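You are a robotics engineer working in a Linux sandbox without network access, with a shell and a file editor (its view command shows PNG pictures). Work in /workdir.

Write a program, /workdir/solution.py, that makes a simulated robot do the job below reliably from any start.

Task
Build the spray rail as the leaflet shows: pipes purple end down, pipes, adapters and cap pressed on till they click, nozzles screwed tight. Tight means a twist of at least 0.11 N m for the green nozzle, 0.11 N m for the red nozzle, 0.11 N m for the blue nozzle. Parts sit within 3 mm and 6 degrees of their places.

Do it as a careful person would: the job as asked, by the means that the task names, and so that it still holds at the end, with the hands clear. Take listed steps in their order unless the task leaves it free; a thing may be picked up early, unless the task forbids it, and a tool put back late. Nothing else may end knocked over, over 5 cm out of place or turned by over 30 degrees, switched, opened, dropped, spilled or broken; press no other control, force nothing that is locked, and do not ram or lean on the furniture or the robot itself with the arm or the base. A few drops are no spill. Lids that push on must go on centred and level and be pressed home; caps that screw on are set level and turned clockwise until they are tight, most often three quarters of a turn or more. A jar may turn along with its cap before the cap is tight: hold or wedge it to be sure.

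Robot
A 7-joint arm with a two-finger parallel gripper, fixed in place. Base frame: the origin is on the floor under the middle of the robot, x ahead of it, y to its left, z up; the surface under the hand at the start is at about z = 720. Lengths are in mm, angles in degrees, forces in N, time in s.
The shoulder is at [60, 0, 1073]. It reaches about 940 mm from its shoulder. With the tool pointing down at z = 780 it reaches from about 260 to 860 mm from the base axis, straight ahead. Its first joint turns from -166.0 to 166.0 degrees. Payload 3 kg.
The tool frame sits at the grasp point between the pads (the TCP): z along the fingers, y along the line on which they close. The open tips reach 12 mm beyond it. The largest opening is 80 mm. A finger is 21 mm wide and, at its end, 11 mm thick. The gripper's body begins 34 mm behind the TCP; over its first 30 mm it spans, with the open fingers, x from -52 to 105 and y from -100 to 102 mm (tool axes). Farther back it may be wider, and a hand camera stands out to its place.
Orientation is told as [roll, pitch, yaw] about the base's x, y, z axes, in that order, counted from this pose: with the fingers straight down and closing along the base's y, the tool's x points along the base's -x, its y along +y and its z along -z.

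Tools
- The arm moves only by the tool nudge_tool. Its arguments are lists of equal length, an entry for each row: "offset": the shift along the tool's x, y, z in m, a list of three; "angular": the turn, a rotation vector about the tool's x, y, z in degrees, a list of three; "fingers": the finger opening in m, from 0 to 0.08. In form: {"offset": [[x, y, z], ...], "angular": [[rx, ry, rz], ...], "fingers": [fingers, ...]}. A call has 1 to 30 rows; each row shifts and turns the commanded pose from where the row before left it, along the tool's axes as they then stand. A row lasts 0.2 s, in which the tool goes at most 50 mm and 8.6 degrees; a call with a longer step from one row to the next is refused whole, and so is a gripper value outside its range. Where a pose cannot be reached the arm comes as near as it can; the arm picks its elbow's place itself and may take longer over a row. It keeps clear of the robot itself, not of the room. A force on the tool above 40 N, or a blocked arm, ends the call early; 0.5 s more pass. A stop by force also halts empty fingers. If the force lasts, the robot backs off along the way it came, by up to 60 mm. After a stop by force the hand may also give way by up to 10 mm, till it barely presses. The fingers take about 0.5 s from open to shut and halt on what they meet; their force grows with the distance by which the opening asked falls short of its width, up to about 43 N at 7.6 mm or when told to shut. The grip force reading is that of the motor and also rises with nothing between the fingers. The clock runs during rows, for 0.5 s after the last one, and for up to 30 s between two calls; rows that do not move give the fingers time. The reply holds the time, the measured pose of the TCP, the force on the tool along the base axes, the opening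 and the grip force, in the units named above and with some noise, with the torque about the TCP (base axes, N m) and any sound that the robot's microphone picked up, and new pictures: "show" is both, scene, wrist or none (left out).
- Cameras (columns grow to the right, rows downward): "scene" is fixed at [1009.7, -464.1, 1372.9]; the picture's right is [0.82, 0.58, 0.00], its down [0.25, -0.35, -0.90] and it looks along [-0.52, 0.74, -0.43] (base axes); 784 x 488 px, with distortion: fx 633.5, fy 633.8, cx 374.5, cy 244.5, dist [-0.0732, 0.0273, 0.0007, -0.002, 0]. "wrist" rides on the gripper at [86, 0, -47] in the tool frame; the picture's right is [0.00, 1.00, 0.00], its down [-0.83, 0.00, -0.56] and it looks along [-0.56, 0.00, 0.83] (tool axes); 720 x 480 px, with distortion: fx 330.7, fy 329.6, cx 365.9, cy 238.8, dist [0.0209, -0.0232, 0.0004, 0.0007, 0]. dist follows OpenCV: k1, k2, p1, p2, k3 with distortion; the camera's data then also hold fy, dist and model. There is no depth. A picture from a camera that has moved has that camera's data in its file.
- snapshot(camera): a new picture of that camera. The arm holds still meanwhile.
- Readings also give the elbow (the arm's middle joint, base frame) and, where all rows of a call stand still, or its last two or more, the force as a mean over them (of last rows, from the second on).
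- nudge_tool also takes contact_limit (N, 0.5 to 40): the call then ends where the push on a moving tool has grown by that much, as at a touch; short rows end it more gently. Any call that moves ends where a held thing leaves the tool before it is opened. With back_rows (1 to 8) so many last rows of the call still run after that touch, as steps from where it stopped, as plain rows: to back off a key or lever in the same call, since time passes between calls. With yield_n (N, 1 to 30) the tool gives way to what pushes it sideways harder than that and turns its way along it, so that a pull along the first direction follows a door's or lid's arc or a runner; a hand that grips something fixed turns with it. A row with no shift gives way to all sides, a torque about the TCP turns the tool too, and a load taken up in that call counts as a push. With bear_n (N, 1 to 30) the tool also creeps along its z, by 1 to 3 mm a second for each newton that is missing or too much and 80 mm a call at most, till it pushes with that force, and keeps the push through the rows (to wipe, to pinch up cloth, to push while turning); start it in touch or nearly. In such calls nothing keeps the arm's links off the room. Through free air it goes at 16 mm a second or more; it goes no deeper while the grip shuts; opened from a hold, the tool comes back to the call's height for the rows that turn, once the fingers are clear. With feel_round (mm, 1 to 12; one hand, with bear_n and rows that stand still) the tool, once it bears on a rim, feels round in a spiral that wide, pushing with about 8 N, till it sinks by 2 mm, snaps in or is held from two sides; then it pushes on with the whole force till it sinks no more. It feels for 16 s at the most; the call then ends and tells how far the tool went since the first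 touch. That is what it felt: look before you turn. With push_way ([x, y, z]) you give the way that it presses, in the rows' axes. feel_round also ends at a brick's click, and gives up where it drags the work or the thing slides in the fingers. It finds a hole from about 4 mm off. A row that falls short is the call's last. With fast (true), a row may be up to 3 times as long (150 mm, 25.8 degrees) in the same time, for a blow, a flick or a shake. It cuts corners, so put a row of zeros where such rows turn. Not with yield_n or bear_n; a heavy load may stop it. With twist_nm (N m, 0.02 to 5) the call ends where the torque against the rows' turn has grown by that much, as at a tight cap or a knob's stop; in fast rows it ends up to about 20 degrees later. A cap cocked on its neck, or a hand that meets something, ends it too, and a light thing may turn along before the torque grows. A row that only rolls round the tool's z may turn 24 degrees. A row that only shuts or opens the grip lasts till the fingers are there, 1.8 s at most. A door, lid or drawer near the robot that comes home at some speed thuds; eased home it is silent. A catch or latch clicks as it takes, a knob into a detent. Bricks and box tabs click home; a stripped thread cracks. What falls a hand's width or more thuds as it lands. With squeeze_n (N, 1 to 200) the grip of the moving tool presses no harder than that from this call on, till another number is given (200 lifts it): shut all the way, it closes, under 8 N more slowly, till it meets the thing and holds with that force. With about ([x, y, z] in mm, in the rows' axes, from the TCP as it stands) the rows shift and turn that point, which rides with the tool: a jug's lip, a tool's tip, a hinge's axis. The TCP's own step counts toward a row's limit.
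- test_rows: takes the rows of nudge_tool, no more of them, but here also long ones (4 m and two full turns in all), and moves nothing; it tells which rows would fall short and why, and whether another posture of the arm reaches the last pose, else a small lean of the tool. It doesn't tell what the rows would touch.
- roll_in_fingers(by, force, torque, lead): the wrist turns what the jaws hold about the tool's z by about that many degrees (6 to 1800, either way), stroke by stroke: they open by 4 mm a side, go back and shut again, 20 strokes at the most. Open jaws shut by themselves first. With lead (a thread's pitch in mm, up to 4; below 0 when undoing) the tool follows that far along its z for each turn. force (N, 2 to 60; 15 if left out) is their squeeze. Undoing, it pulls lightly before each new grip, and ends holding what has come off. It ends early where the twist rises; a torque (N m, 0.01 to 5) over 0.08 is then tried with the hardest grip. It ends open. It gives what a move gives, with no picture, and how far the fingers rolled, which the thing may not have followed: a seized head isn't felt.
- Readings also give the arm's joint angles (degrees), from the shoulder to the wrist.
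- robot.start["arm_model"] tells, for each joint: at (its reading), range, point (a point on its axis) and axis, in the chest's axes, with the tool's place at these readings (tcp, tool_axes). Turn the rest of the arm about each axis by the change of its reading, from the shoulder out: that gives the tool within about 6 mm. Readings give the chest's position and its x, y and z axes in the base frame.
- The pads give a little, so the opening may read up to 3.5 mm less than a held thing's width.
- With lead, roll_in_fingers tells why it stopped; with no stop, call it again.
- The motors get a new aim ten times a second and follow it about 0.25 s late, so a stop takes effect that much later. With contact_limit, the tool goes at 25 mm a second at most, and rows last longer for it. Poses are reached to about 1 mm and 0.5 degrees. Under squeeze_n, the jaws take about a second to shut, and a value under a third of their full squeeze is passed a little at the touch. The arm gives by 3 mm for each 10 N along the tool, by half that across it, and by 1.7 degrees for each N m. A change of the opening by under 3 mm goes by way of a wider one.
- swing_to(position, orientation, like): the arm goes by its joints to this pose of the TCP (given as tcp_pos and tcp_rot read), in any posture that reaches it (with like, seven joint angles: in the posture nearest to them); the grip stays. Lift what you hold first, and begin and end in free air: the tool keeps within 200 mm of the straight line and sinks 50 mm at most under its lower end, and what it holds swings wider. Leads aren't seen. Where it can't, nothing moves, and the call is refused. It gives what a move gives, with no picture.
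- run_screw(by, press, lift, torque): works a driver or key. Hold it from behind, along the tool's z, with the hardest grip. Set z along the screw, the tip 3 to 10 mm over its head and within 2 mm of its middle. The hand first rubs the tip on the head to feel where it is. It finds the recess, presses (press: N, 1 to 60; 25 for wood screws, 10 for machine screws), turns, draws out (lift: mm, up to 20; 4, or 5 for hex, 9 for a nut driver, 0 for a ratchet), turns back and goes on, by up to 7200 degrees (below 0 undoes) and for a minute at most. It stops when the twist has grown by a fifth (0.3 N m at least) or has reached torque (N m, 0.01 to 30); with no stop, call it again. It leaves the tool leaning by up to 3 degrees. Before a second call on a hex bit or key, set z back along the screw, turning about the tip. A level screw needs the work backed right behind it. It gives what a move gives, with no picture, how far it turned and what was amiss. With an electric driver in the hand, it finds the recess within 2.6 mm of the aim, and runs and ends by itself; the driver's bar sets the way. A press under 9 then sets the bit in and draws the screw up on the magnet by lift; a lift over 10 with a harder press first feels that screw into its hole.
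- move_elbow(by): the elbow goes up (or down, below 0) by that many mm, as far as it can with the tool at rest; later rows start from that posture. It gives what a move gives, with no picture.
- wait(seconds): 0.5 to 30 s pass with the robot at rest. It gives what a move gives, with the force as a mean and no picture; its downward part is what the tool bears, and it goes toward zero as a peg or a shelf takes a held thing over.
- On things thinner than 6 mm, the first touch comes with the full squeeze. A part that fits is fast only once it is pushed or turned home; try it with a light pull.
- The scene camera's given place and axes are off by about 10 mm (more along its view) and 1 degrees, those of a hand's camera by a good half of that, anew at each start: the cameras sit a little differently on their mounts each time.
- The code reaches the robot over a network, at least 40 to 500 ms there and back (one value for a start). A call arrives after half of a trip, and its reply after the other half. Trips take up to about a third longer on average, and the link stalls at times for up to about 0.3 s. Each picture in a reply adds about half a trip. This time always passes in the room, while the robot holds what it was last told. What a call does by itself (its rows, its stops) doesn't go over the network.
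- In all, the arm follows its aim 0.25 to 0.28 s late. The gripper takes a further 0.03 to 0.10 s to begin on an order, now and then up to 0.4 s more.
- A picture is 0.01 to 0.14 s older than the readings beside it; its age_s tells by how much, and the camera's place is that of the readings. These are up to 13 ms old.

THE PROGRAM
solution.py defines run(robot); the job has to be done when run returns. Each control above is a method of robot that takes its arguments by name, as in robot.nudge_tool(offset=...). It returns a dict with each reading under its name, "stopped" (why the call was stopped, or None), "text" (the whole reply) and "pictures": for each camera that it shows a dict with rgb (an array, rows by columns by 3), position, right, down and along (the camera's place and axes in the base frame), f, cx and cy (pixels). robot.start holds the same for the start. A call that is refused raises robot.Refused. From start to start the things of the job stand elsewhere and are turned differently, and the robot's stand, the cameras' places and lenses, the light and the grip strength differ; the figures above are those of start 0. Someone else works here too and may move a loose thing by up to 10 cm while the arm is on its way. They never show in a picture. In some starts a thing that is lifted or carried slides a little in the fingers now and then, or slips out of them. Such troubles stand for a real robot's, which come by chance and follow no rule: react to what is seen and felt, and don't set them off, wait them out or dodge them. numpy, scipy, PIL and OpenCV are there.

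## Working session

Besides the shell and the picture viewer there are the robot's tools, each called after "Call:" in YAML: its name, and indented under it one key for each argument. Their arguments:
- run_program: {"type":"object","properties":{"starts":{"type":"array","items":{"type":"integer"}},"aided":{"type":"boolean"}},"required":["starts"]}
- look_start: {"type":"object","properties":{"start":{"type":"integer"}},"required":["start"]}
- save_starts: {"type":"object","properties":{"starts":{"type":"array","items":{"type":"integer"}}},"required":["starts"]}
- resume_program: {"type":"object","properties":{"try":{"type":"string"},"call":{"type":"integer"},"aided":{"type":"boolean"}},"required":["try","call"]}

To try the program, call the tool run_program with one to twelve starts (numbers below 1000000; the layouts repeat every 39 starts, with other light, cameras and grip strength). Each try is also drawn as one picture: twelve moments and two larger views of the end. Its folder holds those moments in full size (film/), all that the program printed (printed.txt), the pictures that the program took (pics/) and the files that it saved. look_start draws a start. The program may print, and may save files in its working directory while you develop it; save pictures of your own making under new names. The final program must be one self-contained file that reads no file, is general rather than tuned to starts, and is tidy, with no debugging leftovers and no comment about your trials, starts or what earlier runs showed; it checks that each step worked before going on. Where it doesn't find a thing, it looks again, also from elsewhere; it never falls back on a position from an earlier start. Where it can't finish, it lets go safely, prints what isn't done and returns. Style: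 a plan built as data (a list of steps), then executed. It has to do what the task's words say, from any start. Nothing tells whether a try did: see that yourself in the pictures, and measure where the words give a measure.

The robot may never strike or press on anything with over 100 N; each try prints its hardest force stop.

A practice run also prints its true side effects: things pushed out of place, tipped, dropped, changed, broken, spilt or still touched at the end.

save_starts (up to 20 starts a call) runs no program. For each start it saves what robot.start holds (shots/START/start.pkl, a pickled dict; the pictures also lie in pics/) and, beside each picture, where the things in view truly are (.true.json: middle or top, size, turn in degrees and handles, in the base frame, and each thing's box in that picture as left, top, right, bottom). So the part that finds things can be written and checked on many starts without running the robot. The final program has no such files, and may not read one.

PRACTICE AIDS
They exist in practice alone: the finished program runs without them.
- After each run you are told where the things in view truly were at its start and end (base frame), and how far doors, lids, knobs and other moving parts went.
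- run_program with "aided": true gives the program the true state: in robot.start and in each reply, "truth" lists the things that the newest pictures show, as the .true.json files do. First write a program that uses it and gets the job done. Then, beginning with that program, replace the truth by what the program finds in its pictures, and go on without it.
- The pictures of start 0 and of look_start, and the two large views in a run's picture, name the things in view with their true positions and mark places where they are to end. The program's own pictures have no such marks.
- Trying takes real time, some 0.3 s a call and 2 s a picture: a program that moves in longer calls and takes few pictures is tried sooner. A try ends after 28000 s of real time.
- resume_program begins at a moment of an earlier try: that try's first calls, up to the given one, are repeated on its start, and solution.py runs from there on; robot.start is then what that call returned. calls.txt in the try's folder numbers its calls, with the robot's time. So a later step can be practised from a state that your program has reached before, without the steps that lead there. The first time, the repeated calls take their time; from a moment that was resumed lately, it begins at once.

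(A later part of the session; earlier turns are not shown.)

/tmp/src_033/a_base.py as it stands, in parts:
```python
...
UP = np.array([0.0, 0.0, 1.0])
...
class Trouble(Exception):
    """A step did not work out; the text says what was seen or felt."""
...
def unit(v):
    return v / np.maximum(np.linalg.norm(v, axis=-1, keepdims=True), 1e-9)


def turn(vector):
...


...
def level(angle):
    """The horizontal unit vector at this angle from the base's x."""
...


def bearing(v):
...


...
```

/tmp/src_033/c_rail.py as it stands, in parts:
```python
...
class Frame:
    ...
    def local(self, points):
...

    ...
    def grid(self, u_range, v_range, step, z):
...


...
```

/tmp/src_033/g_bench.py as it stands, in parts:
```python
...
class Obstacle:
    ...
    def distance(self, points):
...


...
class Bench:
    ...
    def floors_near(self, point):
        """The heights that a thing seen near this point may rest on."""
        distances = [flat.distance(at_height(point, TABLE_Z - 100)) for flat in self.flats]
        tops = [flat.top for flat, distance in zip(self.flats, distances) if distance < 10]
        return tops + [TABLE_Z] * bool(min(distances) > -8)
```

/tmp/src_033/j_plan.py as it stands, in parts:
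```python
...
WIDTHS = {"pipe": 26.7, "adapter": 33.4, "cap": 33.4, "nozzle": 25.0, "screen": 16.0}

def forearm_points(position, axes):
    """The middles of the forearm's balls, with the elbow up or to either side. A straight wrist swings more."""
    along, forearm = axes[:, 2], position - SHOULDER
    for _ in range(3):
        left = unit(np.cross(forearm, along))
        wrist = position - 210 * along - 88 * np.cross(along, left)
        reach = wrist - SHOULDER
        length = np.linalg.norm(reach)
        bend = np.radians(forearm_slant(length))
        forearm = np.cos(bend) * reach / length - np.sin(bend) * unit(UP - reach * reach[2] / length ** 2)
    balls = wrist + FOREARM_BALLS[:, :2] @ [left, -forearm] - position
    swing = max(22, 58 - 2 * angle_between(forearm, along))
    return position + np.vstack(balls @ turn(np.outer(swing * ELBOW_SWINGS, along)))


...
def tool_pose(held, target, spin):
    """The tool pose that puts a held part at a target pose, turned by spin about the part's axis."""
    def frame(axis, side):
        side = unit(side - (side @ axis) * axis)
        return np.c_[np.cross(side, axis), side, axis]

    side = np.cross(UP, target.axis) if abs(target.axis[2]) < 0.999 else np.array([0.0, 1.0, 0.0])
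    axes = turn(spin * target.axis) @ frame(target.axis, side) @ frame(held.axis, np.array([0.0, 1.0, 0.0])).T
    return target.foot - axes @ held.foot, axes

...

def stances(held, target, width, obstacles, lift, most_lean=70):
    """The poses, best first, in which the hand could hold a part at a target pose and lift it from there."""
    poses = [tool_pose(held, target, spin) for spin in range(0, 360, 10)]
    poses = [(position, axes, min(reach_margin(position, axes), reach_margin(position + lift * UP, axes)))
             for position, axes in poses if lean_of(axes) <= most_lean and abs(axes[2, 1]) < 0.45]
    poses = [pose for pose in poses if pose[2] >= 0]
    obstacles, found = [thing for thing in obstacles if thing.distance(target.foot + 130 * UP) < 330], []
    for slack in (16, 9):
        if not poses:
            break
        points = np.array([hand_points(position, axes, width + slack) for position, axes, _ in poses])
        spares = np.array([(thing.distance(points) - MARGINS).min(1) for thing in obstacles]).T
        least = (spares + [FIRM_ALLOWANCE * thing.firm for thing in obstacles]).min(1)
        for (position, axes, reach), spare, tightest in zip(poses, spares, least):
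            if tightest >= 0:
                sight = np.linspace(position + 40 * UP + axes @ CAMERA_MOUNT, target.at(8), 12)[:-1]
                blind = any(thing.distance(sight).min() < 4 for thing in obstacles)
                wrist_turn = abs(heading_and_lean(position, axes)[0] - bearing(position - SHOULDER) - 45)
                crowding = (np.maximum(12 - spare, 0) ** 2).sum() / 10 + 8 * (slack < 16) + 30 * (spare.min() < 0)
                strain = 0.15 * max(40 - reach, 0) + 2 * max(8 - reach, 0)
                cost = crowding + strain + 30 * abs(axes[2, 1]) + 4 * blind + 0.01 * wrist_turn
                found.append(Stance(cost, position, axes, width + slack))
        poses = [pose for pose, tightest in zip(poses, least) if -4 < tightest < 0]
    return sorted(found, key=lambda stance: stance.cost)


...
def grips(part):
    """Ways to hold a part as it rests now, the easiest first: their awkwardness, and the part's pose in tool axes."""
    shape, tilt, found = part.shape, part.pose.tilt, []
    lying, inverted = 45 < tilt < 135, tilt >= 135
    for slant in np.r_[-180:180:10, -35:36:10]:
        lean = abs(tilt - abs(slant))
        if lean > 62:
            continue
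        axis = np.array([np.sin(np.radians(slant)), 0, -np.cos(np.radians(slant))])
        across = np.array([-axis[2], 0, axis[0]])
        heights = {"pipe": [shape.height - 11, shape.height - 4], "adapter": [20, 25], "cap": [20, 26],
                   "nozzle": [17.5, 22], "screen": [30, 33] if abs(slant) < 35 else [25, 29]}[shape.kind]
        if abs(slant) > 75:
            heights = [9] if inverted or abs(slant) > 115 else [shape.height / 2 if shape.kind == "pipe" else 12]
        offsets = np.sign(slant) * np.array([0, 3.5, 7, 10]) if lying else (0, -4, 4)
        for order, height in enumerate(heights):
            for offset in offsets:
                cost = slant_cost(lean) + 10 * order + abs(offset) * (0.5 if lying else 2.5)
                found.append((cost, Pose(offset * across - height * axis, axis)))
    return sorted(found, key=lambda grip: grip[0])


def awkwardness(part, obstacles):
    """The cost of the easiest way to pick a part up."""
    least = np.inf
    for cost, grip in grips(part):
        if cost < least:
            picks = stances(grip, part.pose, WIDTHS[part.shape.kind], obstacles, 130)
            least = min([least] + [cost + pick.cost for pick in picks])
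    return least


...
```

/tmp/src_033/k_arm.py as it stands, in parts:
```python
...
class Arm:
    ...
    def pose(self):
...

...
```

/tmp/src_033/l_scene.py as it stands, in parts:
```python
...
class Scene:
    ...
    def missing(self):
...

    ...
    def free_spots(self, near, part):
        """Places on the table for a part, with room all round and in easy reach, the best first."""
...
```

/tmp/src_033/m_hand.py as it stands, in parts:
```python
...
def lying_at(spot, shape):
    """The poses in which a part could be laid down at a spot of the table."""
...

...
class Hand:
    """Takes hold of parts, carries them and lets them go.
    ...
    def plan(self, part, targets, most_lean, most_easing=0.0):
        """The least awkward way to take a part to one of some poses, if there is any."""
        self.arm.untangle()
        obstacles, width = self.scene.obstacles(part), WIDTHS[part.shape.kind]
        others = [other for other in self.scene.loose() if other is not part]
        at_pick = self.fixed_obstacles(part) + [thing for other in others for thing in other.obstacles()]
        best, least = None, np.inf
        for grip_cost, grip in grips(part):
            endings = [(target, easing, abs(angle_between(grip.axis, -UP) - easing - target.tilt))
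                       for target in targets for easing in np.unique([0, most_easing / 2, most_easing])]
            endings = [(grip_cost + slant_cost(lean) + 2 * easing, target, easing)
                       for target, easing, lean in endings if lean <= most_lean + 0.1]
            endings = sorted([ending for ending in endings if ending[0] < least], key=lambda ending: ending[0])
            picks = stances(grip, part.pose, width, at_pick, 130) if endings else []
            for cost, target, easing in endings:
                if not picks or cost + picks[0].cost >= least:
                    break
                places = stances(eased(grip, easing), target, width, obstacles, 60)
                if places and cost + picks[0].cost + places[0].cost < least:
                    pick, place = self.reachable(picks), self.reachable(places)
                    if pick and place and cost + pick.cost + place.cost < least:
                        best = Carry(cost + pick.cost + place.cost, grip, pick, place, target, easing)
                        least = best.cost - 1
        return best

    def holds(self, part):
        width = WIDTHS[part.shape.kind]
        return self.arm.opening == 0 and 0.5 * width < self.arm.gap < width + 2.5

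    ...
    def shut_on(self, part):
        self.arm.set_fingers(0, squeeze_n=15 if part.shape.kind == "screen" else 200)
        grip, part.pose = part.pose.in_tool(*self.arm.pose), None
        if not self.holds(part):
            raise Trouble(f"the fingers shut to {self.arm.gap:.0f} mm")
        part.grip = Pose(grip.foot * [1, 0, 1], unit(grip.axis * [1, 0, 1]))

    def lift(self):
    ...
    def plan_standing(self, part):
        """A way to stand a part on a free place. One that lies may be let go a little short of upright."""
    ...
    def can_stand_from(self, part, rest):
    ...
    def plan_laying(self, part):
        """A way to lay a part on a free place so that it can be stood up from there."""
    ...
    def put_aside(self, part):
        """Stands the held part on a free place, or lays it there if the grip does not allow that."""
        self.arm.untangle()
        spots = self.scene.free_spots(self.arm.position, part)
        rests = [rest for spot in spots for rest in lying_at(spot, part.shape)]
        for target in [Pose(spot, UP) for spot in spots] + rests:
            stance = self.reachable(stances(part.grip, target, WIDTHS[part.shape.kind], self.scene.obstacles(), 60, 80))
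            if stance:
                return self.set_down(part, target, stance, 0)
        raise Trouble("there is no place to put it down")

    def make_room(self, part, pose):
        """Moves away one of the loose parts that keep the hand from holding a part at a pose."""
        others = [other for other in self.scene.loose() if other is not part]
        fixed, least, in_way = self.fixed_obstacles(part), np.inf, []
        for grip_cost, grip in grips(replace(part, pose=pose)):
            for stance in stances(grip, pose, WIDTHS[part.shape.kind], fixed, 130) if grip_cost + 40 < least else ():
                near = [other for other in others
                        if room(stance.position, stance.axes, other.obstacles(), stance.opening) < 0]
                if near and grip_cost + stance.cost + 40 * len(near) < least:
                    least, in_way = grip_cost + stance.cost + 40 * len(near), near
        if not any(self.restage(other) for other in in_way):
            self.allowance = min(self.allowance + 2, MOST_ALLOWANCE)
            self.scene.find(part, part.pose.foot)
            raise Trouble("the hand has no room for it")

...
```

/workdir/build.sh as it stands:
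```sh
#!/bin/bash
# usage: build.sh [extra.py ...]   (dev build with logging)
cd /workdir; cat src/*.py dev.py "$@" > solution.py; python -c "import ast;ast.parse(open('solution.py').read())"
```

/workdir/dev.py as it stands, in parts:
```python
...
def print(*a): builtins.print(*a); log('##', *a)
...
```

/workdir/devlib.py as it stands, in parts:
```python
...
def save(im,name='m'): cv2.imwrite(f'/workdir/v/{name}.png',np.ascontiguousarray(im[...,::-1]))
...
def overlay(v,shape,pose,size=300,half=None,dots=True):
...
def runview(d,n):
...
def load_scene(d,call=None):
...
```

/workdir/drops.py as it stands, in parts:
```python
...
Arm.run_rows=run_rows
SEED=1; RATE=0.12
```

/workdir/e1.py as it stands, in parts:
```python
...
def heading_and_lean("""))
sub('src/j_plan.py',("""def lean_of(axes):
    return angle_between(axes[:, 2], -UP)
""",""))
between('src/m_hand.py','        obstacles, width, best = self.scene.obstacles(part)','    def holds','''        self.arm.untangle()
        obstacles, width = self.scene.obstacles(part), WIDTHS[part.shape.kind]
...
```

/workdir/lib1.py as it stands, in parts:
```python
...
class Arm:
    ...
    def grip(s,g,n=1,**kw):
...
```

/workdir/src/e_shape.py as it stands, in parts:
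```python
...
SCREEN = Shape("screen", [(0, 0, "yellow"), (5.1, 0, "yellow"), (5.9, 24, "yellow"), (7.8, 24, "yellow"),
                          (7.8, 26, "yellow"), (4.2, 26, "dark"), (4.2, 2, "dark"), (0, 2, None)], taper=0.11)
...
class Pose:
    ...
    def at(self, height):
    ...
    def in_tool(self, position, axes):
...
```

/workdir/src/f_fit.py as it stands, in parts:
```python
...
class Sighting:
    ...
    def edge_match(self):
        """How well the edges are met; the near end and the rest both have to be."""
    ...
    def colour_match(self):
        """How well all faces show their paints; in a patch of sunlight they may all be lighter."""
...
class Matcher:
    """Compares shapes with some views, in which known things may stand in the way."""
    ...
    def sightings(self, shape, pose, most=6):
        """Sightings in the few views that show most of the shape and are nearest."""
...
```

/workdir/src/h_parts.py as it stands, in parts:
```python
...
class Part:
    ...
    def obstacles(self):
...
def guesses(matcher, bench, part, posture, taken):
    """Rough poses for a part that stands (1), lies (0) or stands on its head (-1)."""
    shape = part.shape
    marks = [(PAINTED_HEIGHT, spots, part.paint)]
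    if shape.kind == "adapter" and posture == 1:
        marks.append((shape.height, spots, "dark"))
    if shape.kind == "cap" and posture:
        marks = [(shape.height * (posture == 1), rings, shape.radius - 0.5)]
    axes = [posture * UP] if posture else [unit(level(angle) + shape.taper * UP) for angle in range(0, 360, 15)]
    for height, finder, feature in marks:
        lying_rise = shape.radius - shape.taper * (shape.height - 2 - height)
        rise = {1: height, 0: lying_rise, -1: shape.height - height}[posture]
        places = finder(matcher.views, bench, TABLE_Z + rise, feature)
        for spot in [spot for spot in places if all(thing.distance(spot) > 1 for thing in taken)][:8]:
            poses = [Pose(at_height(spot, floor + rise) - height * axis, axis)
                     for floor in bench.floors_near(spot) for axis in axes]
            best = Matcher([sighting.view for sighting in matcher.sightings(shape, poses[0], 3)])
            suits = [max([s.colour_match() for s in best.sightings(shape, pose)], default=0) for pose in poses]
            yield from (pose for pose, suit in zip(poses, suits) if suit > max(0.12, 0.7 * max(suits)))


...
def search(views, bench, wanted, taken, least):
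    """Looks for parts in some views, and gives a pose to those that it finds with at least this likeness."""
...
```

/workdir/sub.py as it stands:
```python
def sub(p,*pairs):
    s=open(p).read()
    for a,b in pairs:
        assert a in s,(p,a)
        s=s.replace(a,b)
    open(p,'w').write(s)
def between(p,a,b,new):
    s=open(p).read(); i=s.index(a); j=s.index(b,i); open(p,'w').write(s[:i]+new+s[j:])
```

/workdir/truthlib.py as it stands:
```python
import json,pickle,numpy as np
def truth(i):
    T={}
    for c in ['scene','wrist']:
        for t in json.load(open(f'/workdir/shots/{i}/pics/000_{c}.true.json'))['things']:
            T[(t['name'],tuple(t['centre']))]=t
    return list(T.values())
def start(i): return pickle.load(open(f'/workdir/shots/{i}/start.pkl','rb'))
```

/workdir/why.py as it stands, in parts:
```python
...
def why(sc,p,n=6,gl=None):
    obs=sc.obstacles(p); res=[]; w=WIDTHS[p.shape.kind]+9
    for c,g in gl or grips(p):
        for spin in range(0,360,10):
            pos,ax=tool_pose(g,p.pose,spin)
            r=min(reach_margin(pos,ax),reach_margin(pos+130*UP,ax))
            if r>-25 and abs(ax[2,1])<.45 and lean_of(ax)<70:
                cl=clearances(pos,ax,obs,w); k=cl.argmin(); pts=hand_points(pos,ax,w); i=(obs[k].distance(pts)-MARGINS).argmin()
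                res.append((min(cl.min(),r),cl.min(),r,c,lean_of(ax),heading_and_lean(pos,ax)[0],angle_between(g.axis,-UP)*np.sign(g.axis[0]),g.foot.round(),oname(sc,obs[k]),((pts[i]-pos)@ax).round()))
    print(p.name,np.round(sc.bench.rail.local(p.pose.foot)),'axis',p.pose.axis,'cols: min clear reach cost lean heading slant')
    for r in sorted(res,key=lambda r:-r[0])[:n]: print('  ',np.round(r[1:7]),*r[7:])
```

View /workdir/v/m.png

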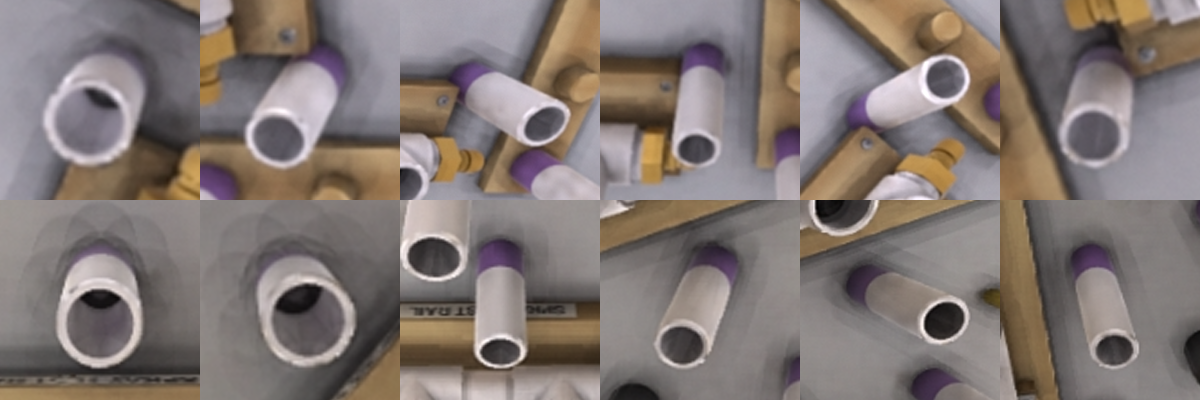

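```bash
cd /workdir; cat > t.py <<'E'
from sub import *
sub('src/h_parts.py',('''    if shape.kind == "cap" and posture:''','''    if shape.kind == "pipe" and posture == 1:
        marks.append((shape.height, rings, shape.radius - 1.5))
    if shape.kind == "cap" and posture:'''))
sub('src/g_bench.py',('bool(min(distances) > -8)','bool(min(distances) > -14)'))
E
python t.py; python srch.py survey '032_start46' '033_start51' '033_start56' > /tmp/a.txt 2>&1 &
rm -f v/m.png; cat > t.py <<'E'
from why import *
d='/workdir/runs/033_start53'; sc,parts=load_scene('033_start53',0); ims=[]
for last in (16,44,109):
    vs=[runview(d,n) for n in range(last-2,last+1)]
    for p in sc.parts: s=vs[-1].state[p.name]; p.pose=s[0] and Pose(*s[0]); p.grip=s[1] and Pose(*s[1]); p.fitted=s[2]
    known=[p.middle for p in sc.parts if p.pose]
    T=[t for v in vs for t in v.truth if 'screen' in t['name'] and 'board' not in t['name'] and min(np.linalg.norm(k-t['centre']) for k in known)>5]
    print(last,len(T),T[:1])
    if T: ims+=[overlay(v,SCREEN,Pose(np.array(T[0]['centre'])-13*UP,UP),200,half=40,dots=False) for v in vs]
d='/workdir/runs/033_start56'; vs=[runview(d,n) for n in (43,44,45)]
T=[t for v in vs for t in v.truth if 'grey' in t['name']]; print(len(T),T[:1])
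if T: ims+=[overlay(v,SCREEN,Pose(np.array(T[0]['centre'])-13*UP,UP),200,half=50,dots=False) for v in vs]
save(grid(ims,6))
E
python t.py; wait; cat /tmp/a.txt
```

```text
16 3 [{'name': 'yellow screen', 'centre': [645.0, 48.0, 727.0], 'size': [16.0, 16.0, 26.0], 'yaw': 104.0, 'tilt': 84, 'foot_top_z': [715.0, 739.0]}]
44 3 [{'name': 'yellow screen', 'centre': [645.0, 48.0, 727.0], 'size': [16.0, 16.0, 26.0], 'yaw': 104.0, 'tilt': 84, 'foot_top_z': [715.0, 739.0]}]
109 3 [{'name': 'yellow screen', 'centre': [645.0, 48.0, 727.0], 'size': [16.0, 16.0, 26.0], 'yaw': 104.0, 'tilt': 84, 'foot_top_z': [715.0, 739.0]}]
3 [{'name': 'grey adapter', 'centre': [359.0, 394.0, 741.0], 'size': [33.0, 33.0, 42.0], 'yaw': 26.0, 'tilt': 0, 'foot_top_z': [720.0, 762.0]}]
032_start46 41s []
033_start51 42s []
033_start56 83s []
```

View /workdir/v/m.png

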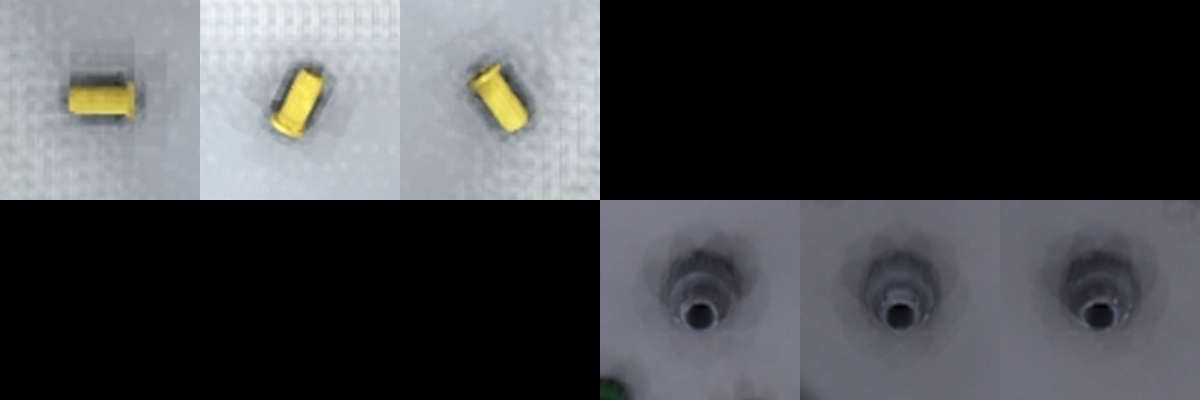

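```bash
cd /workdir; cat > t.py <<'E'
from why import *
import devlib
SC={}; _s=devlib.share_out
def so(f,*a):
    r=_s(f,*a); SC['f']=sorted(f,key=lambda x:-x[0]); return r
devlib.share_out=so
for name,last in (('033_start53',16),('033_start56',45)):
    d='/workdir/runs/'+name; sc,parts=load_scene(name,0)
    vs=[runview(d,n) for n in range(last-2,last+1)]
    for p in sc.parts: s=vs[-1].state[p.name]; p.pose=s[0] and Pose(*s[0]); p.grip=s[1] and Pose(*s[1]); p.fitted=s[2]
    p=sc.missing()[0]; sc.search(vs,0.1); print([(round(s,2),q.at(sh.height/2).round(),round(q.tilt)) for s,sh,q in SC['f'][:4]], sc.bench.rail.local(p.middle) if p.pose else None,sc.bench.limits)
    if p.pose: print([(round(s.share,2),round(s.edge_match(),2),round(s.colour_match(),2)) for s in Matcher(vs).sightings(p.shape,p.pose)])
E
python t.py
```

```text
[(np.float64(0.31), array([646.,  48., 727.]), 84), (np.float64(0.31), array([646.,  48., 727.]), 84), (np.float64(0.31), array([645.,  48., 727.]), 84), (np.float64(0.31), array([645.,  48., 727.]), 84)] (np.float64(502.75736115323417), np.float64(-174.83704016004194)) (array([-560.,  596.]), array([-292.,  428.]))
[(np.float64(1.0), np.float64(0.39), np.float64(1.01)), (np.float64(1.0), np.float64(0.32), np.float64(0.99)), (np.float64(1.0), np.float64(0.3), np.float64(0.85))]
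[(np.float64(0.3), array([360., 394., 741.]), 0), (np.float64(0.3), array([359., 394., 741.]), 0), (np.float64(0.29), array([359., 394., 741.]), 0), (np.float64(0.2), array([362., 396., 736.]), 90)] (np.float64(55.33924596228133), np.float64(-132.36096833592165)) (array([-560.,  596.]), array([-292.,  428.]))
[(np.float64(1.0), np.float64(0.29), np.float64(1.02)), (np.float64(1.0), np.float64(0.29), np.float64(1.02)), (np.float64(1.0), np.float64(0.28), np.float64(1.02))]
```

```bash
cd /workdir; cat > t.py <<'E'
from sub import *
sub('src/j_plan.py',('''def forearm_points(''','''def is_endwise(grip):
    return abs(grip.axis[1]) > 0.7


def span(shape, grip):
    """How wide a part is between the fingers."""
    return shape.height if is_endwise(grip) else WIDTHS[shape.kind]


def forearm_points('''),
('''    def frame(axis, side):
        side = unit(side - (side @ axis) * axis)
        return np.c_[np.cross(side, axis), side, axis]

    side = np.cross(UP, target.axis) if abs(target.axis[2]) < 0.999 else np.array([0.0, 1.0, 0.0])
    axes = turn(spin * target.axis) @ frame(target.axis, side) @ frame(held.axis, np.array([0.0, 1.0, 0.0])).T
''','''    def frame(axis):
        side = unit(np.cross(UP, axis)) if abs(axis[2]) < 0.999 else np.cross(axis, unit(np.cross(level(90), axis)))
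        return np.c_[np.cross(side, axis), side, axis]

    axes = turn(spin * target.axis) @ frame(target.axis) @ frame(held.axis).T
'''),
('''                found.append((cost, Pose(offset * across - height * axis, axis)))
''','''                found.append((cost, Pose(offset * across - height * axis, axis)))
    if lying and shape.height < 60:
        found += [(30 + offset, Pose(offset * UP - shape.height / 2 * axis, axis))
                  for axis in (level(90), level(-90)) for offset in (0, 3.5, 7, 10)]
'''),
('''picks = stances(grip, part.pose, WIDTHS[part.shape.kind], obstacles, 130)''','''picks = stances(grip, part.pose, part.shape, obstacles, 130)'''),
('''def stances(held, target, width, obstacles, lift, most_lean=70):''','''def stances(held, target, shape, obstacles, lift, most_lean=70):'''),
('''    obstacles, found = [thing for thing in obstacles if thing.distance(target.foot + 130 * UP) < 330], []
''','''    obstacles = [thing for thing in obstacles if thing.distance(target.foot + 130 * UP) < 330]
    width, found = span(shape, held), []
'''))
sub('src/m_hand.py',('''        obstacles, width = self.scene.obstacles(part), WIDTHS[part.shape.kind]
''','''        obstacles = self.scene.obstacles(part)
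'''),('stances(grip, part.pose, width, at_pick','stances(grip, part.pose, part.shape, at_pick'),
('target, width, obstacles, 60)','target, part.shape, obstacles, 60)'),
('''        width = WIDTHS[part.shape.kind]
        return self.arm.opening''','''        width = span(part.shape, part.grip)
        return self.arm.opening'''),
('''        grip, part.pose = part.pose.in_tool(*self.arm.pose), None
        if not self.holds(part):
            raise Trouble(f"the fingers shut to {self.arm.gap:.0f} mm")
        part.grip = Pose(grip.foot * [1, 0, 1], unit(grip.axis * [1, 0, 1]))
''','''        grip, half = part.pose.in_tool(*self.arm.pose), part.shape.height / 2
        axis = unit(grip.axis * ([0, 1, 0] if is_endwise(grip) else [1, 0, 1]))
        part.pose, part.grip = None, Pose(grip.at(half) * [1, 0, 1] - half * axis, axis)
        if not self.holds(part):
            part.grip = None
            raise Trouble(f"the fingers shut to {self.arm.gap:.0f} mm")
'''),
('stances(part.grip, target, WIDTHS[part.shape.kind], self','stances(part.grip, target, part.shape, self'),
('stances(grip, pose, WIDTHS[part.shape.kind], fixed','stances(grip, pose, part.shape, fixed'))
sub('why.py',('w=WIDTHS[p.shape.kind]+9','w=0'),('        for spin in range(0,360,10):','        w=span(p.shape,g)+9\n        for spin in range(0,360,10):'))
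E
python t.py; grep -n "WIDTHS\|stances(" src/*.py *.py | grep -v "^solution\|^t.py" | cut -c1-170; cat > t.py <<'E'
from why import *
sc,parts=load_scene('033_start55',290)
p=parts['first screen']; p.pose=Pose(np.array([225.8 , 490.09, 725.17]),unit(np.array([ 0.9 , -0.42,  0.11])))
h=Hand(sc.arm,sc); t=time.time()
print(h.plan_standing(p)); c=h.plan_laying(p); print(c,time.time()-t)
E
python t.py
```

```text
src/j_plan.py:17:WIDTHS = {"pipe": 26.7, "adapter": 33.4, "cap": 33.4, "nozzle": 25.0, "screen": 16.0}
src/j_plan.py:26:    return shape.height if is_endwise(grip) else WIDTHS[shape.kind]
src/j_plan.py:82:def stances(held, target, shape, obstacles, lift, most_lean=70):
src/j_plan.py:143:            picks = stances(grip, part.pose, part.shape, obstacles, 130)
src/m_hand.py:63:            picks = stances(grip, part.pose, part.shape, at_pick, 130) if endings else []
src/m_hand.py:67:                places = stances(eased(grip, easing), target, part.shape, obstacles, 60)
src/m_hand.py:198:            stance = self.reachable(stances(part.grip, target, part.shape, self.scene.obstacles(), 60, 80))
src/m_hand.py:208:            for stance in stances(grip, pose, part.shape, fixed, 130) if grip_cost + 40 < least else ():
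src/n_work.py:203:        opening, place = WIDTHS["nozzle"] + 12, joint.seat.at(NOZZLE_GRIP)
drops.py:13:        a['fingers']=[0 if i<min(k,len(rows)-1) else (WIDTHS[load.shape.kind]+8)/1000 for i in range(len(rows))]
e1.py:17:        obstacles, width = self.scene.obstacles(part), WIDTHS[part.shape.kind]
e1.py:25:            picks = stances(grip, part.pose, width, obstacles, 130) if endings else []
e1.py:29:                places = stances(eased(grip, easing), target, width, obstacles, 60)
zone.py:3:    w=WIDTHS[p.shape.kind]+9; best=-99
None
None 13.911622762680054
```

```bash
cd /workdir; cat >> t.py <<'E'
why(sc,p,6,[g for g in grips(p) if is_endwise(g[1])])
rests=[r for s in sc.free_spots(p.middle,p) for r in lying_at(s,p.shape)]
c=h.plan(p,rests,62); print(c)
for r in rests[:16]: print(r.foot,bearing(r.axis),h.can_stand_from(p,r))
E
python t.py
```

```text
None
None 11.397512435913086
first screen [-108. -108.] axis [ 0.9  -0.42  0.11] cols: min clear reach cost lean heading slant
   [-0. 78. 40.  6. 65. 90.] [-0. 13. 10.] table[0. 0.] [-11.  29.  12.]
   [ -2.  13.  40.  12. 246.  90.] [ -0. -13.  10.] table[0. 0.] [-11. -29.  12.]
   [-2. 99. 40. 12. 64. 90.] [-0. 13. 10.] table[0. 0.] [-11.  30.  12.]
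   [-2. 13. 40. 12. 66. 90.] [-0. 13. 10.] table[0. 0.] [11. 29. 12.]
   [-3. 77. 37.  6. 65. 90.] [-0. 13.  7.] table[0. 0.] [-11.  29.  12.]
   [ -5.  12.  37.  12. 246.  90.] [ -0. -13.   7.] table[0. 0.] [-11. -29.  12.]
None
[197.17 429.85 738.  ] 0.0 True
[200.98 420.66 738.  ] 45.0 False
[210.17 416.85 738.  ] 90.0 False
[219.37 420.66 738.  ] 135.0 False
[223.17 429.85 738.  ] 180.0 False
[219.37 439.04 738.  ] -135.0 False
[210.17 442.85 738.  ] -90.00000000000001 False
[200.98 439.04 738.  ] -45.000000000000014 False
[494.35  48.16 738.  ] 0.0 True
[498.16  38.97 738.  ] 45.0 False
[507.35  35.16 738.  ] 90.0 True
[516.54  38.97 738.  ] 135.0 False
[520.35  48.16 738.  ] 180.0 False
[516.54  57.35 738.  ] -135.0 False
[507.35  61.16 738.  ] -90.00000000000001 True
[498.16  57.35 738.  ] -45.000000000000014 True
```

```bash
cd /workdir; cat > e1.py <<'E'
from sub import *
sub('src/j_plan.py',('''        found += [(30 + offset, Pose(offset * UP - shape.height / 2 * axis, axis))
                  for axis in (level(90), level(-90)) for offset in (0, 3.5, 7, 10)]
''','''        endwise = [unit(level(angle) - shape.taper * UP) for angle in (-90, 90)]
        found += [(30 + offset, Pose(offset * UP - shape.height / 2 * axis, axis))
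                  for axis in endwise for offset in (0, 3.5, 7, 10)]
'''))
E
python e1.py; head -5 t.py > e1.py; python e1.py; cat zone.py
```

```text
None
Carry(cost=np.float64(54.41815852597089), grip=Pose(foot=array([-0.  , 12.92, 11.42]), axis=array([ 0.  , -0.99, -0.11])), pick=Stance(cost=np.float64(8.484407918505761), position=array([237.5 , 484.63, 736.6 ]), axes=array([[-0.42, -0.91,  0.  ],
       [-0.91,  0.42, -0.  ],
       [-0.  , -0.  , -1.  ]]), opening=np.float64(42.0)), place=Stance(cost=np.float64(3.656516297310833), position=array([211.27, 429.85, 747.94]), axes=array([[ 0.  , -0.99, -0.11],
       [-1.  , -0.  , -0.  ],
       [ 0.  ,  0.11, -0.99]]), opening=np.float64(42.0)), target=Pose(foot=array([197.17, 429.85, 738.  ]), axis=array([1., 0., 0.])), easing=np.float64(0.0)) 21.012978076934814
from devlib import *
def best_clear(sc,p,obs):
    w=WIDTHS[p.shape.kind]+9; best=-99
    obs=[o for o in obs if o.distance(p.pose.foot+130*UP)<330]
    for c,g in grips(p):
        poses=[tool_pose(g,p.pose,s) for s in range(0,360,10)]
        poses=[(q,a) for q,a in poses if lean_of(a)<=70 and min(reach_margin(q,a),reach_margin(q+130*UP,a))>=0]
        if not poses: continue
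        P=np.array([hand_points(q,a,w) for q,a in poses])
        sp=np.array([(o.distance(P)-MARGINS).min(1)+3*o.firm for o in obs]).min(0)
        best=max(best,sp.max())
        if best>=0: break
    return best
d,name=sys.argv[1],sys.argv[2]
sc,parts=load_scene(d,0); joints=joints_of(PLAN,parts,sc.bench); p=parts[name]
for q in parts.values(): q.pose=None
for j in joints:
    if j.part is p: break
    j.part.pose,j.part.fitted=j.seat,True
obs=sc.obstacles(p); rail=sc.bench.rail
print(d,name,'rail',rail.middle.round(),'leaflet',np.round(rail.local(sc.bench.walls[3].middle)))
us=range(-240,241,30); print('   ',' '.join('%4d'%u for u in us))
for v in (140,120,100,80,56,-56):
    row=[]
    for u in us:
        p.pose=Pose(rail.point(u,v),UP)
        if min(o.distance(rail.point(u,v,730)) for o in sc.bench.obstacles if o.top>725)<p.shape.radius+2: row.append('   #'); continue
        b=best_clear(sc,p,obs); row.append('   .' if b>=0 else '%4d'%b)
    print('%3d'%v,' '.join(row),flush=True)
```

```bash
cd /workdir; sed -i 's/^SEED=1; RATE=0.12/SEED=2; RATE=0.14/; s/(WIDTHS\[load.shape.kind\]+8)/(span(load.shape,load.grip)+8)/' drops.py; sed -i 's/w=WIDTHS\[p.shape.kind\]+9; best/w=WIDTHS[p.shape.kind]+9; best/' zone.py; ./build.sh drops.py; python dry.py 032_start39 032_start47 2>&1 | tail -8 | cut -c1-200
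```

```text
032_start39 103s [moved medium riser]; [moved black adapter]; |; long riser lean 40 reach 8; [moved long riser]; second screen lean 20 reach 14; blue nozzle lean 15 reach 44
032_start47 52s [moved stub pipe]; |; long riser lean 15 reach 8; first screen lean 15 reach 35
```

Call:
run_program:
  starts: [57,58,59,60,61,62]
  aided: true

```text
start 57: the program ran to its end; ended at 1404 s after 634 calls; force stops 0; side effects: none; picture: runs/034_start57/film.png
truly, at the start (base frame, mm): yellow screen middle [593.0, 325.0, 733.0], turned 18.0 degrees; yellow screen middle [413.0, 300.0, 741.0], turned 93.0 degrees; yellow screen middle [476.0, 321.0, 733.0], turned 124.0 degrees; long riser middle [299.0, 711.0, 792.0], turned -57.0 degrees; short riser middle [254.0, 296.0, 757.0], turned 118.0 degrees; medium riser middle [202.0, 487.0, 770.0], turned -71.0 degrees; stub pipe middle [34.0, 670.0, 746.0], turned 28.0 degrees; black adapter middle [72.0, 477.0, 741.0], turned -28.0 degrees; purple adapter middle [372.0, 338.0, 741.0], turned -33.0 degrees; grey adapter middle [393.0, 626.0, 741.0], turned -68.0 degrees; green nozzle middle [468.0, 533.0, 731.0], turned 114.0 degrees; red nozzle middle [600.0, 200.0, 731.0], turned 97.0 degrees; blue nozzle middle [275.0, 430.0, 731.0], turned 48.0 degrees; flush cap middle [150.0, 442.0, 733.0], turned 121.0 degrees; peg board middle [219.0, 658.0, 733.0], turned -57.0 degrees; screen board middle [399.0, 235.0, 729.0], turned -30.0 degrees
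truly, at the end (base frame, mm): yellow screen middle [410.0, 459.0, 891.0], turned 144.0 degrees; long riser middle [283.0, 587.0, 841.0], turned -67.0 degrees; short riser middle [346.0, 523.0, 816.0], turned 129.0 degrees; medium riser middle [410.0, 460.0, 828.0], turned -81.0 degrees; stub pipe middle [474.0, 396.0, 804.0], turned -22.0 degrees; black adapter middle [283.0, 587.0, 906.0], turned -48.0 degrees; purple adapter middle [346.0, 523.0, 856.0], turned 66.0 degrees; grey adapter middle [410.0, 460.0, 881.0], turned 1.0 degrees; green nozzle middle [635.0, 92.0, 731.0], turned 103.0 degrees; red nozzle middle [572.0, 254.0, 731.0], turned -99.0 degrees; blue nozzle middle [275.0, 430.0, 731.0], turned 48.0 degrees; flush cap middle [150.0, 442.0, 733.0], turned 121.0 degrees; blue tape spool middle [725.0, 81.0, 728.0], turned -45.0 degrees; screen board middle [399.0, 235.0, 729.0], turned -30.0 degrees; red washer tin middle [810.0, 53.0, 728.0], turned -45.0 degrees
truly, parts that move: brown mailer left inner wall turns from 90 (shut) to 0 (open) degrees: 0 at the start, 0 to 0 on the way, 0 at the end
green nozzle: something has been moved
green nozzle: the arm was stopped on its way (the held thing left the tool)
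red nozzle: the arm was stopped on its way (the held thing left the tool)
red nozzle: the hand has no room for it
red nozzle: the hand has no room for it
red nozzle: the hand has no room for it
red nozzle: the hand has no room for it
red nozzle: the hand has no room for it
red nozzle: the hand has no room for it
red nozzle: the hand has no room for it
red nozzle: the hand has no room for it
red nozzle: the hand has no room for it
Stopped: the red nozzle could not be fitted
Not done: red nozzle, blue nozzle, green nozzle, flush cap

start 58: the program ran to its end; ended at 1571 s after 905 calls; force stops 0; side effects: none; picture: runs/034_start58/film.png
truly, at the start (base frame, mm): yellow screen middle [346.0, -356.0, 733.0], turned -90.0 degrees; yellow screen middle [376.0, -312.0, 733.0], turned -114.0 degrees; yellow screen middle [224.0, -419.0, 733.0], turned 2.0 degrees; long riser middle [806.0, -280.0, 792.0], turned -129.0 degrees; short riser middle [700.0, -78.0, 757.0], turned 91.0 degrees; medium riser middle [529.0, -112.0, 770.0], turned -79.0 degrees; stub pipe middle [628.0, -413.0, 746.0], turned -14.0 degrees; black adapter middle [559.0, -165.0, 741.0], turned -41.0 degrees; purple adapter middle [428.0, -133.0, 741.0], turned 121.0 degrees; grey adapter middle [700.0, -327.0, 741.0], turned -4.0 degrees; green nozzle middle [343.0, -466.0, 731.0], turned -41.0 degrees; red nozzle middle [282.0, -315.0, 731.0], turned 158.0 degrees; blue nozzle middle [449.0, -256.0, 731.0], turned -47.0 degrees; flush cap middle [323.0, -400.0, 733.0], turned 143.0 degrees; peg board middle [732.0, -219.0, 733.0], turned -129.0 degrees
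truly, at the end (base frame, mm): long riser middle [622.0, -318.0, 841.0], turned -100.0 degrees; short riser middle [559.0, -382.0, 816.0], turned -154.0 degrees; medium riser middle [495.0, -445.0, 828.0], turned -109.0 degrees; stub pipe middle [431.0, -509.0, 804.0], turned 37.0 degrees; black adapter middle [622.0, -318.0, 906.0], turned -63.0 degrees; purple adapter middle [559.0, -382.0, 856.0], turned 99.0 degrees; grey adapter middle [495.0, -445.0, 881.0], turned -170.0 degrees; green nozzle middle [622.0, -318.0, 928.0], turned -40.0 degrees; red nozzle middle [559.0, -382.0, 878.0], turned 140.0 degrees; blue nozzle middle [495.0, -445.0, 903.0], turned -86.0 degrees; flush cap middle [431.0, -509.0, 824.0], turned 173.0 degrees; spray rail leaflet middle [649.0, -595.0, 853.0], turned -133.0 degrees; screen board middle [283.0, -559.0, 729.0], turned -135.0 degrees
truly, parts that move: brown mailer left inner wall turns from 90 (shut) to 0 (open) degrees: 0 at the start, 0 to 0 on the way, 0 at the end
short riser: the arm was stopped on its way (the held thing left the tool)
first screen: the arm was stopped on its way (the held thing left the tool)
The spray rail is built.

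start 59: the program ran to its end; ended at 3656 s after 1661 calls; force stops 0; side effects: none; picture: runs/034_start59/film.png
truly, at the start (base frame, mm): yellow screen middle [372.0, 430.0, 733.0], turned -58.0 degrees; yellow screen middle [338.0, 257.0, 733.0], turned -149.0 degrees; yellow screen middle [204.0, 342.0, 733.0], turned 106.0 degrees; long riser middle [124.0, 768.0, 792.0], turned -45.0 degrees; short riser middle [63.0, 535.0, 757.0], turned -128.0 degrees; medium riser middle [73.0, 461.0, 770.0], turned 95.0 degrees; stub pipe middle [58.0, 606.0, 746.0], turned -171.0 degrees; black adapter middle [269.0, 234.0, 741.0], turned -146.0 degrees; purple adapter middle [-48.0, 723.0, 741.0], turned -154.0 degrees; grey adapter middle [34.0, 802.0, 741.0], turned -145.0 degrees; green nozzle middle [232.0, 557.0, 731.0], turned -25.0 degrees; red nozzle middle [447.0, 185.0, 731.0], turned -70.0 degrees; blue nozzle middle [537.0, 441.0, 731.0], turned -66.0 degrees; flush cap middle [548.0, 252.0, 733.0], turned 123.0 degrees; peg board middle [57.0, 700.0, 733.0], turned -45.0 degrees
truly, at the end (base frame, mm): yellow screen middle [487.0, 63.0, 733.0], turned -7.0 degrees; yellow screen middle [338.0, 257.0, 733.0], turned -149.0 degrees; yellow screen middle [204.0, 342.0, 733.0], turned 106.0 degrees; long riser middle [212.0, 658.0, 841.0], turned -55.0 degrees; short riser middle [276.0, 594.0, 816.0], turned 125.0 degrees; medium riser middle [339.0, 530.0, 828.0], turned 75.0 degrees; stub pipe middle [403.0, 467.0, 804.0], turned -65.0 degrees; black adapter middle [212.0, 658.0, 906.0], turned -115.0 degrees; purple adapter middle [276.0, 594.0, 856.0], turned 166.0 degrees; grey adapter middle [339.0, 643.0, 736.0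], turned 150.0 degrees; green nozzle middle [305.0, 363.0, 731.0], turned -148.0 degrees; red nozzle middle [447.0, 185.0, 731.0], turned -70.0 degrees; blue nozzle middle [537.0, 441.0, 731.0], turned -66.0 degrees; flush cap middle [548.0, 252.0, 733.0], turned 123.0 degrees; spray rail leaflet middle [378.0, 772.0, 853.0], turned -44.0 degrees; screen board middle [453.0, 318.0, 729.0], turned -45.0 degrees
truly, parts that move: brown mailer left inner wall turns from 90 (shut) to 0 (open) degrees: 0 at the start, 0 to 0 on the way, 0 at the end
short riser: the arm was stopped on its way (the held thing left the tool)
short riser: something has been moved
short riser: the arm was stopped on its way (stopped in row 7: the held thing left the tool; the commanded pose is now the measured one)
stub pipe: the arm was stopped on its way (the held thing left the tool)
grey adapter: the arm was stopped on its way (the held thing left the tool)
grey adapter: something has been moved
grey adapter: something has been moved
grey adapter: something has been moved
grey adapter: the hand has no room for it
grey adapter: the hand has no room for it
grey adapter: the hand has no room for it
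grey adapter: the hand has no room for it
grey adapter: the hand has no room for it
grey adapter: the hand has no room for it
Stopped: the grey adapter could not be fitted
Not done: grey adapter, first screen, second screen, third screen, red nozzle, blue nozzle, green nozzle, flush cap

start 60: the program ran to its end; ended at 1245 s after 706 calls; force stops 0; side effects: none; picture: runs/034_start60/film.png
truly, at the start (base frame, mm): yellow screen middle [279.0, 240.0, 733.0], turned -125.0 degrees; yellow screen middle [752.0, 326.0, 733.0], turned 122.0 degrees; yellow screen middle [401.0, 223.0, 733.0], turned 119.0 degrees; long riser middle [231.0, 597.0, 792.0], turned -45.0 degrees; short riser middle [167.0, 431.0, 757.0], turned 155.0 degrees; medium riser middle [147.0, 380.0, 770.0], turned 127.0 degrees; stub pipe middle [286.0, 666.0, 746.0], turned 154.0 degrees; black adapter middle [438.0, 87.0, 741.0], turned 118.0 degrees; purple adapter middle [346.0, 348.0, 741.0], turned -41.0 degrees; grey adapter middle [381.0, 162.0, 741.0], turned 60.0 degrees; green nozzle middle [372.0, 264.0, 731.0], turned 68.0 degrees; red nozzle middle [457.0, 546.0, 731.0], turned -124.0 degrees; blue nozzle middle [240.0, 403.0, 731.0], turned 72.0 degrees; flush cap middle [432.0, 282.0, 733.0], turned -76.0 degrees; screen board middle [594.0, 177.0, 729.0], turned -45.0 degrees
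truly, at the end (base frame, mm): long riser middle [353.0, 516.0, 841.0], turned -59.0 degrees; short riser middle [417.0, 453.0, 816.0], turned 165.0 degrees; medium riser middle [481.0, 389.0, 828.0], turned 98.0 degrees; stub pipe middle [544.0, 325.0, 804.0], turned 114.0 degrees; black adapter middle [353.0, 516.0, 906.0], turned 146.0 degrees; purple adapter middle [417.0, 453.0, 856.0], turned -30.0 degrees; grey adapter middle [481.0, 389.0, 881.0], turned 76.0 degrees; green nozzle middle [353.0, 516.0, 928.0], turned 82.0 degrees; red nozzle middle [417.0, 453.0, 878.0], turned -98.0 degrees; blue nozzle middle [481.0, 389.0, 903.0], turned 18.0 degrees; flush cap middle [544.0, 325.0, 824.0], turned -36.0 degrees; screen board middle [594.0, 177.0, 729.0], turned -45.0 degrees; spray rail leaflet middle [638.0, 606.0, 853.0], turned -50.0 degrees
truly, parts that move: brown mailer left inner wall turns from 90 (shut) to 0 (open) degrees: 0 at the start, 0 to 0 on the way, 0 at the end; brown mailer left wall top turns from 90 (shut) to 0 (open) degrees: 0 at the start, 0 to 0 on the way, 0 at the end
red nozzle: the arm was stopped on its way (the held thing left the tool)
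purple adapter: the arm was stopped on its way (the held thing left the tool)
The spray rail is built.

start 61: the program ran to its end; ended at 1634 s after 980 calls; force stops 0; side effects: none; picture: runs/034_start61/film.png
truly, at the start (base frame, mm): yellow screen middle [534.0, 406.0, 733.0], turned -65.0 degrees; yellow screen middle [384.0, 414.0, 733.0], turned -166.0 degrees; yellow screen middle [632.0, 478.0, 733.0], turned 84.0 degrees; long riser middle [274.0, 785.0, 792.0], turned -60.0 degrees; short riser middle [295.0, 632.0, 757.0], turned -180.0 degrees; medium riser middle [220.0, 618.0, 770.0], turned 68.0 degrees; stub pipe middle [127.0, 529.0, 746.0], turned -126.0 degrees; black adapter middle [418.0, 716.0, 741.0], turned 23.0 degrees; purple adapter middle [441.0, 427.0, 741.0], turned 17.0 degrees; grey adapter middle [575.0, 526.0, 741.0], turned -113.0 degrees; green nozzle middle [699.0, 467.0, 731.0], turned 30.0 degrees; red nozzle middle [534.0, 343.0, 731.0], turned 86.0 degrees; blue nozzle middle [181.0, 579.0, 731.0], turned 155.0 degrees; flush cap middle [289.0, 488.0, 733.0], turned 89.0 degrees; screen board middle [594.0, 318.0, 729.0], turned -45.0 degrees
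truly, at the end (base frame, mm): long riser middle [353.0, 658.0, 841.0], turned -30.0 degrees; short riser middle [417.0, 594.0, 816.0], turned -120.0 degrees; medium riser middle [481.0, 530.0, 828.0], turned 48.0 degrees; stub pipe middle [544.0, 467.0, 804.0], turned -52.0 degrees; black adapter middle [353.0, 658.0, 906.0], turned -96.0 degrees; purple adapter middle [417.0, 594.0, 856.0], turned 55.0 degrees; grey adapter middle [481.0, 530.0, 881.0], turned -65.0 degrees; green nozzle middle [353.0, 658.0, 928.0], turned 62.0 degrees; red nozzle middle [417.0, 594.0, 878.0], turned 28.0 degrees; blue nozzle middle [481.0, 530.0, 903.0], turned 99.0 degrees; flush cap middle [544.0, 467.0, 824.0], turned 157.0 degrees; screen board middle [594.0, 318.0, 729.0], turned -45.0 degrees; spray rail leaflet middle [611.0, 736.0, 853.0], turned -48.0 degrees
truly, parts that move: brown mailer left inner wall turns from 90 (shut) to 0 (open) degrees: 0 at the start, 0 to 0 on the way, 0 at the end; brown mailer left wall top turns from 90 (shut) to 0 (open) degrees: 0 at the start, 0 to 0 on the way, 0 at the end
black adapter: the arm was stopped on its way (the held thing left the tool)
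stub pipe: the arm was stopped on its way (the held thing left the tool)
medium riser: the arm was stopped on its way (the held thing left the tool)
grey adapter: the arm was stopped on its way (the held thing left the tool)
flush cap: the arm was stopped on its way (the held thing left the tool)
The spray rail is built.

start 62: the program ran to its end; ended at 2718 s after 1192 calls; force stops 0; side effects: none; picture: runs/034_start62/film.png
truly, at the start (base frame, mm): yellow screen middle [480.0, 330.0, 733.0], turned -79.0 degrees; yellow screen middle [602.0, 554.0, 733.0], turned 10.0 degrees; yellow screen middle [587.0, 232.0, 733.0], turned -79.0 degrees; long riser middle [330.0, 779.0, 792.0], turned -46.0 degrees; short riser middle [333.0, 542.0, 757.0], turned -19.0 degrees; medium riser middle [296.0, 608.0, 770.0], turned -86.0 degrees; stub pipe middle [195.0, 746.0, 746.0], turned 78.0 degrees; black adapter middle [349.0, 702.0, 741.0], turned -112.0 degrees; purple adapter middle [211.0, 567.0, 741.0], turned -59.0 degrees; grey adapter middle [390.0, 602.0, 741.0], turned 180.0 degrees; green nozzle middle [501.0, 489.0, 731.0], turned 79.0 degrees; red nozzle middle [397.0, 447.0, 731.0], turned 100.0 degrees; blue nozzle middle [567.0, 424.0, 731.0], turned 133.0 degrees; flush cap middle [721.0, 207.0, 733.0], turned 128.0 degrees
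truly, at the end (base frame, mm): yellow screen middle [480.0, 330.0, 733.0], turned -79.0 degrees; yellow screen middle [635.0, 134.0, 733.0], turned 20.0 degrees; yellow screen middle [587.0, 232.0, 733.0], turned -79.0 degrees; long riser middle [337.0, 421.0, 733.0], turned -171.0 degrees; short riser middle [488.0, 594.0, 816.0], turned -9.0 degrees; medium riser middle [552.0, 530.0, 828.0], turned -107.0 degrees; stub pipe middle [615.0, 467.0, 804.0], turned 38.0 degrees; black adapter middle [423.0, 654.0, 819.0], turned 37.0 degrees; purple adapter middle [488.0, 594.0, 856.0], turned -55.0 degrees; grey adapter middle [422.0, 659.0, 843.0], turned -115.0 degrees; green nozzle middle [501.0, 489.0, 731.0], turned 79.0 degrees; red nozzle middle [397.0, 447.0, 731.0], turned 100.0 degrees; blue nozzle middle [567.0, 424.0, 731.0], turned 133.0 degrees; flush cap middle [721.0, 207.0, 733.0], turned 128.0 degrees; screen board middle [665.0, 318.0, 729.0], turned -45.0 degrees; spray rail leaflet middle [601.0, 775.0, 853.0], turned -41.0 degrees
black adapter: the arm was stopped on its way (the held thing left the tool)
black adapter: it did not go in
black adapter: there is no place to put it down
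black adapter: it did not click
black adapter: it is not to be seen in its place
black adapter: it is nowhere in view
black adapter: it is not to be seen in its place
black adapter: the hand has no room for it
black adapter: the hand has no room for it
black adapter: it is nowhere in view
black adapter: it is nowhere in view
Stopped: the black adapter could not be fitted
Not done: black adapter, grey adapter, first screen, second screen, third screen, red nozzle, blue nozzle, green nozzle, flush cap
```

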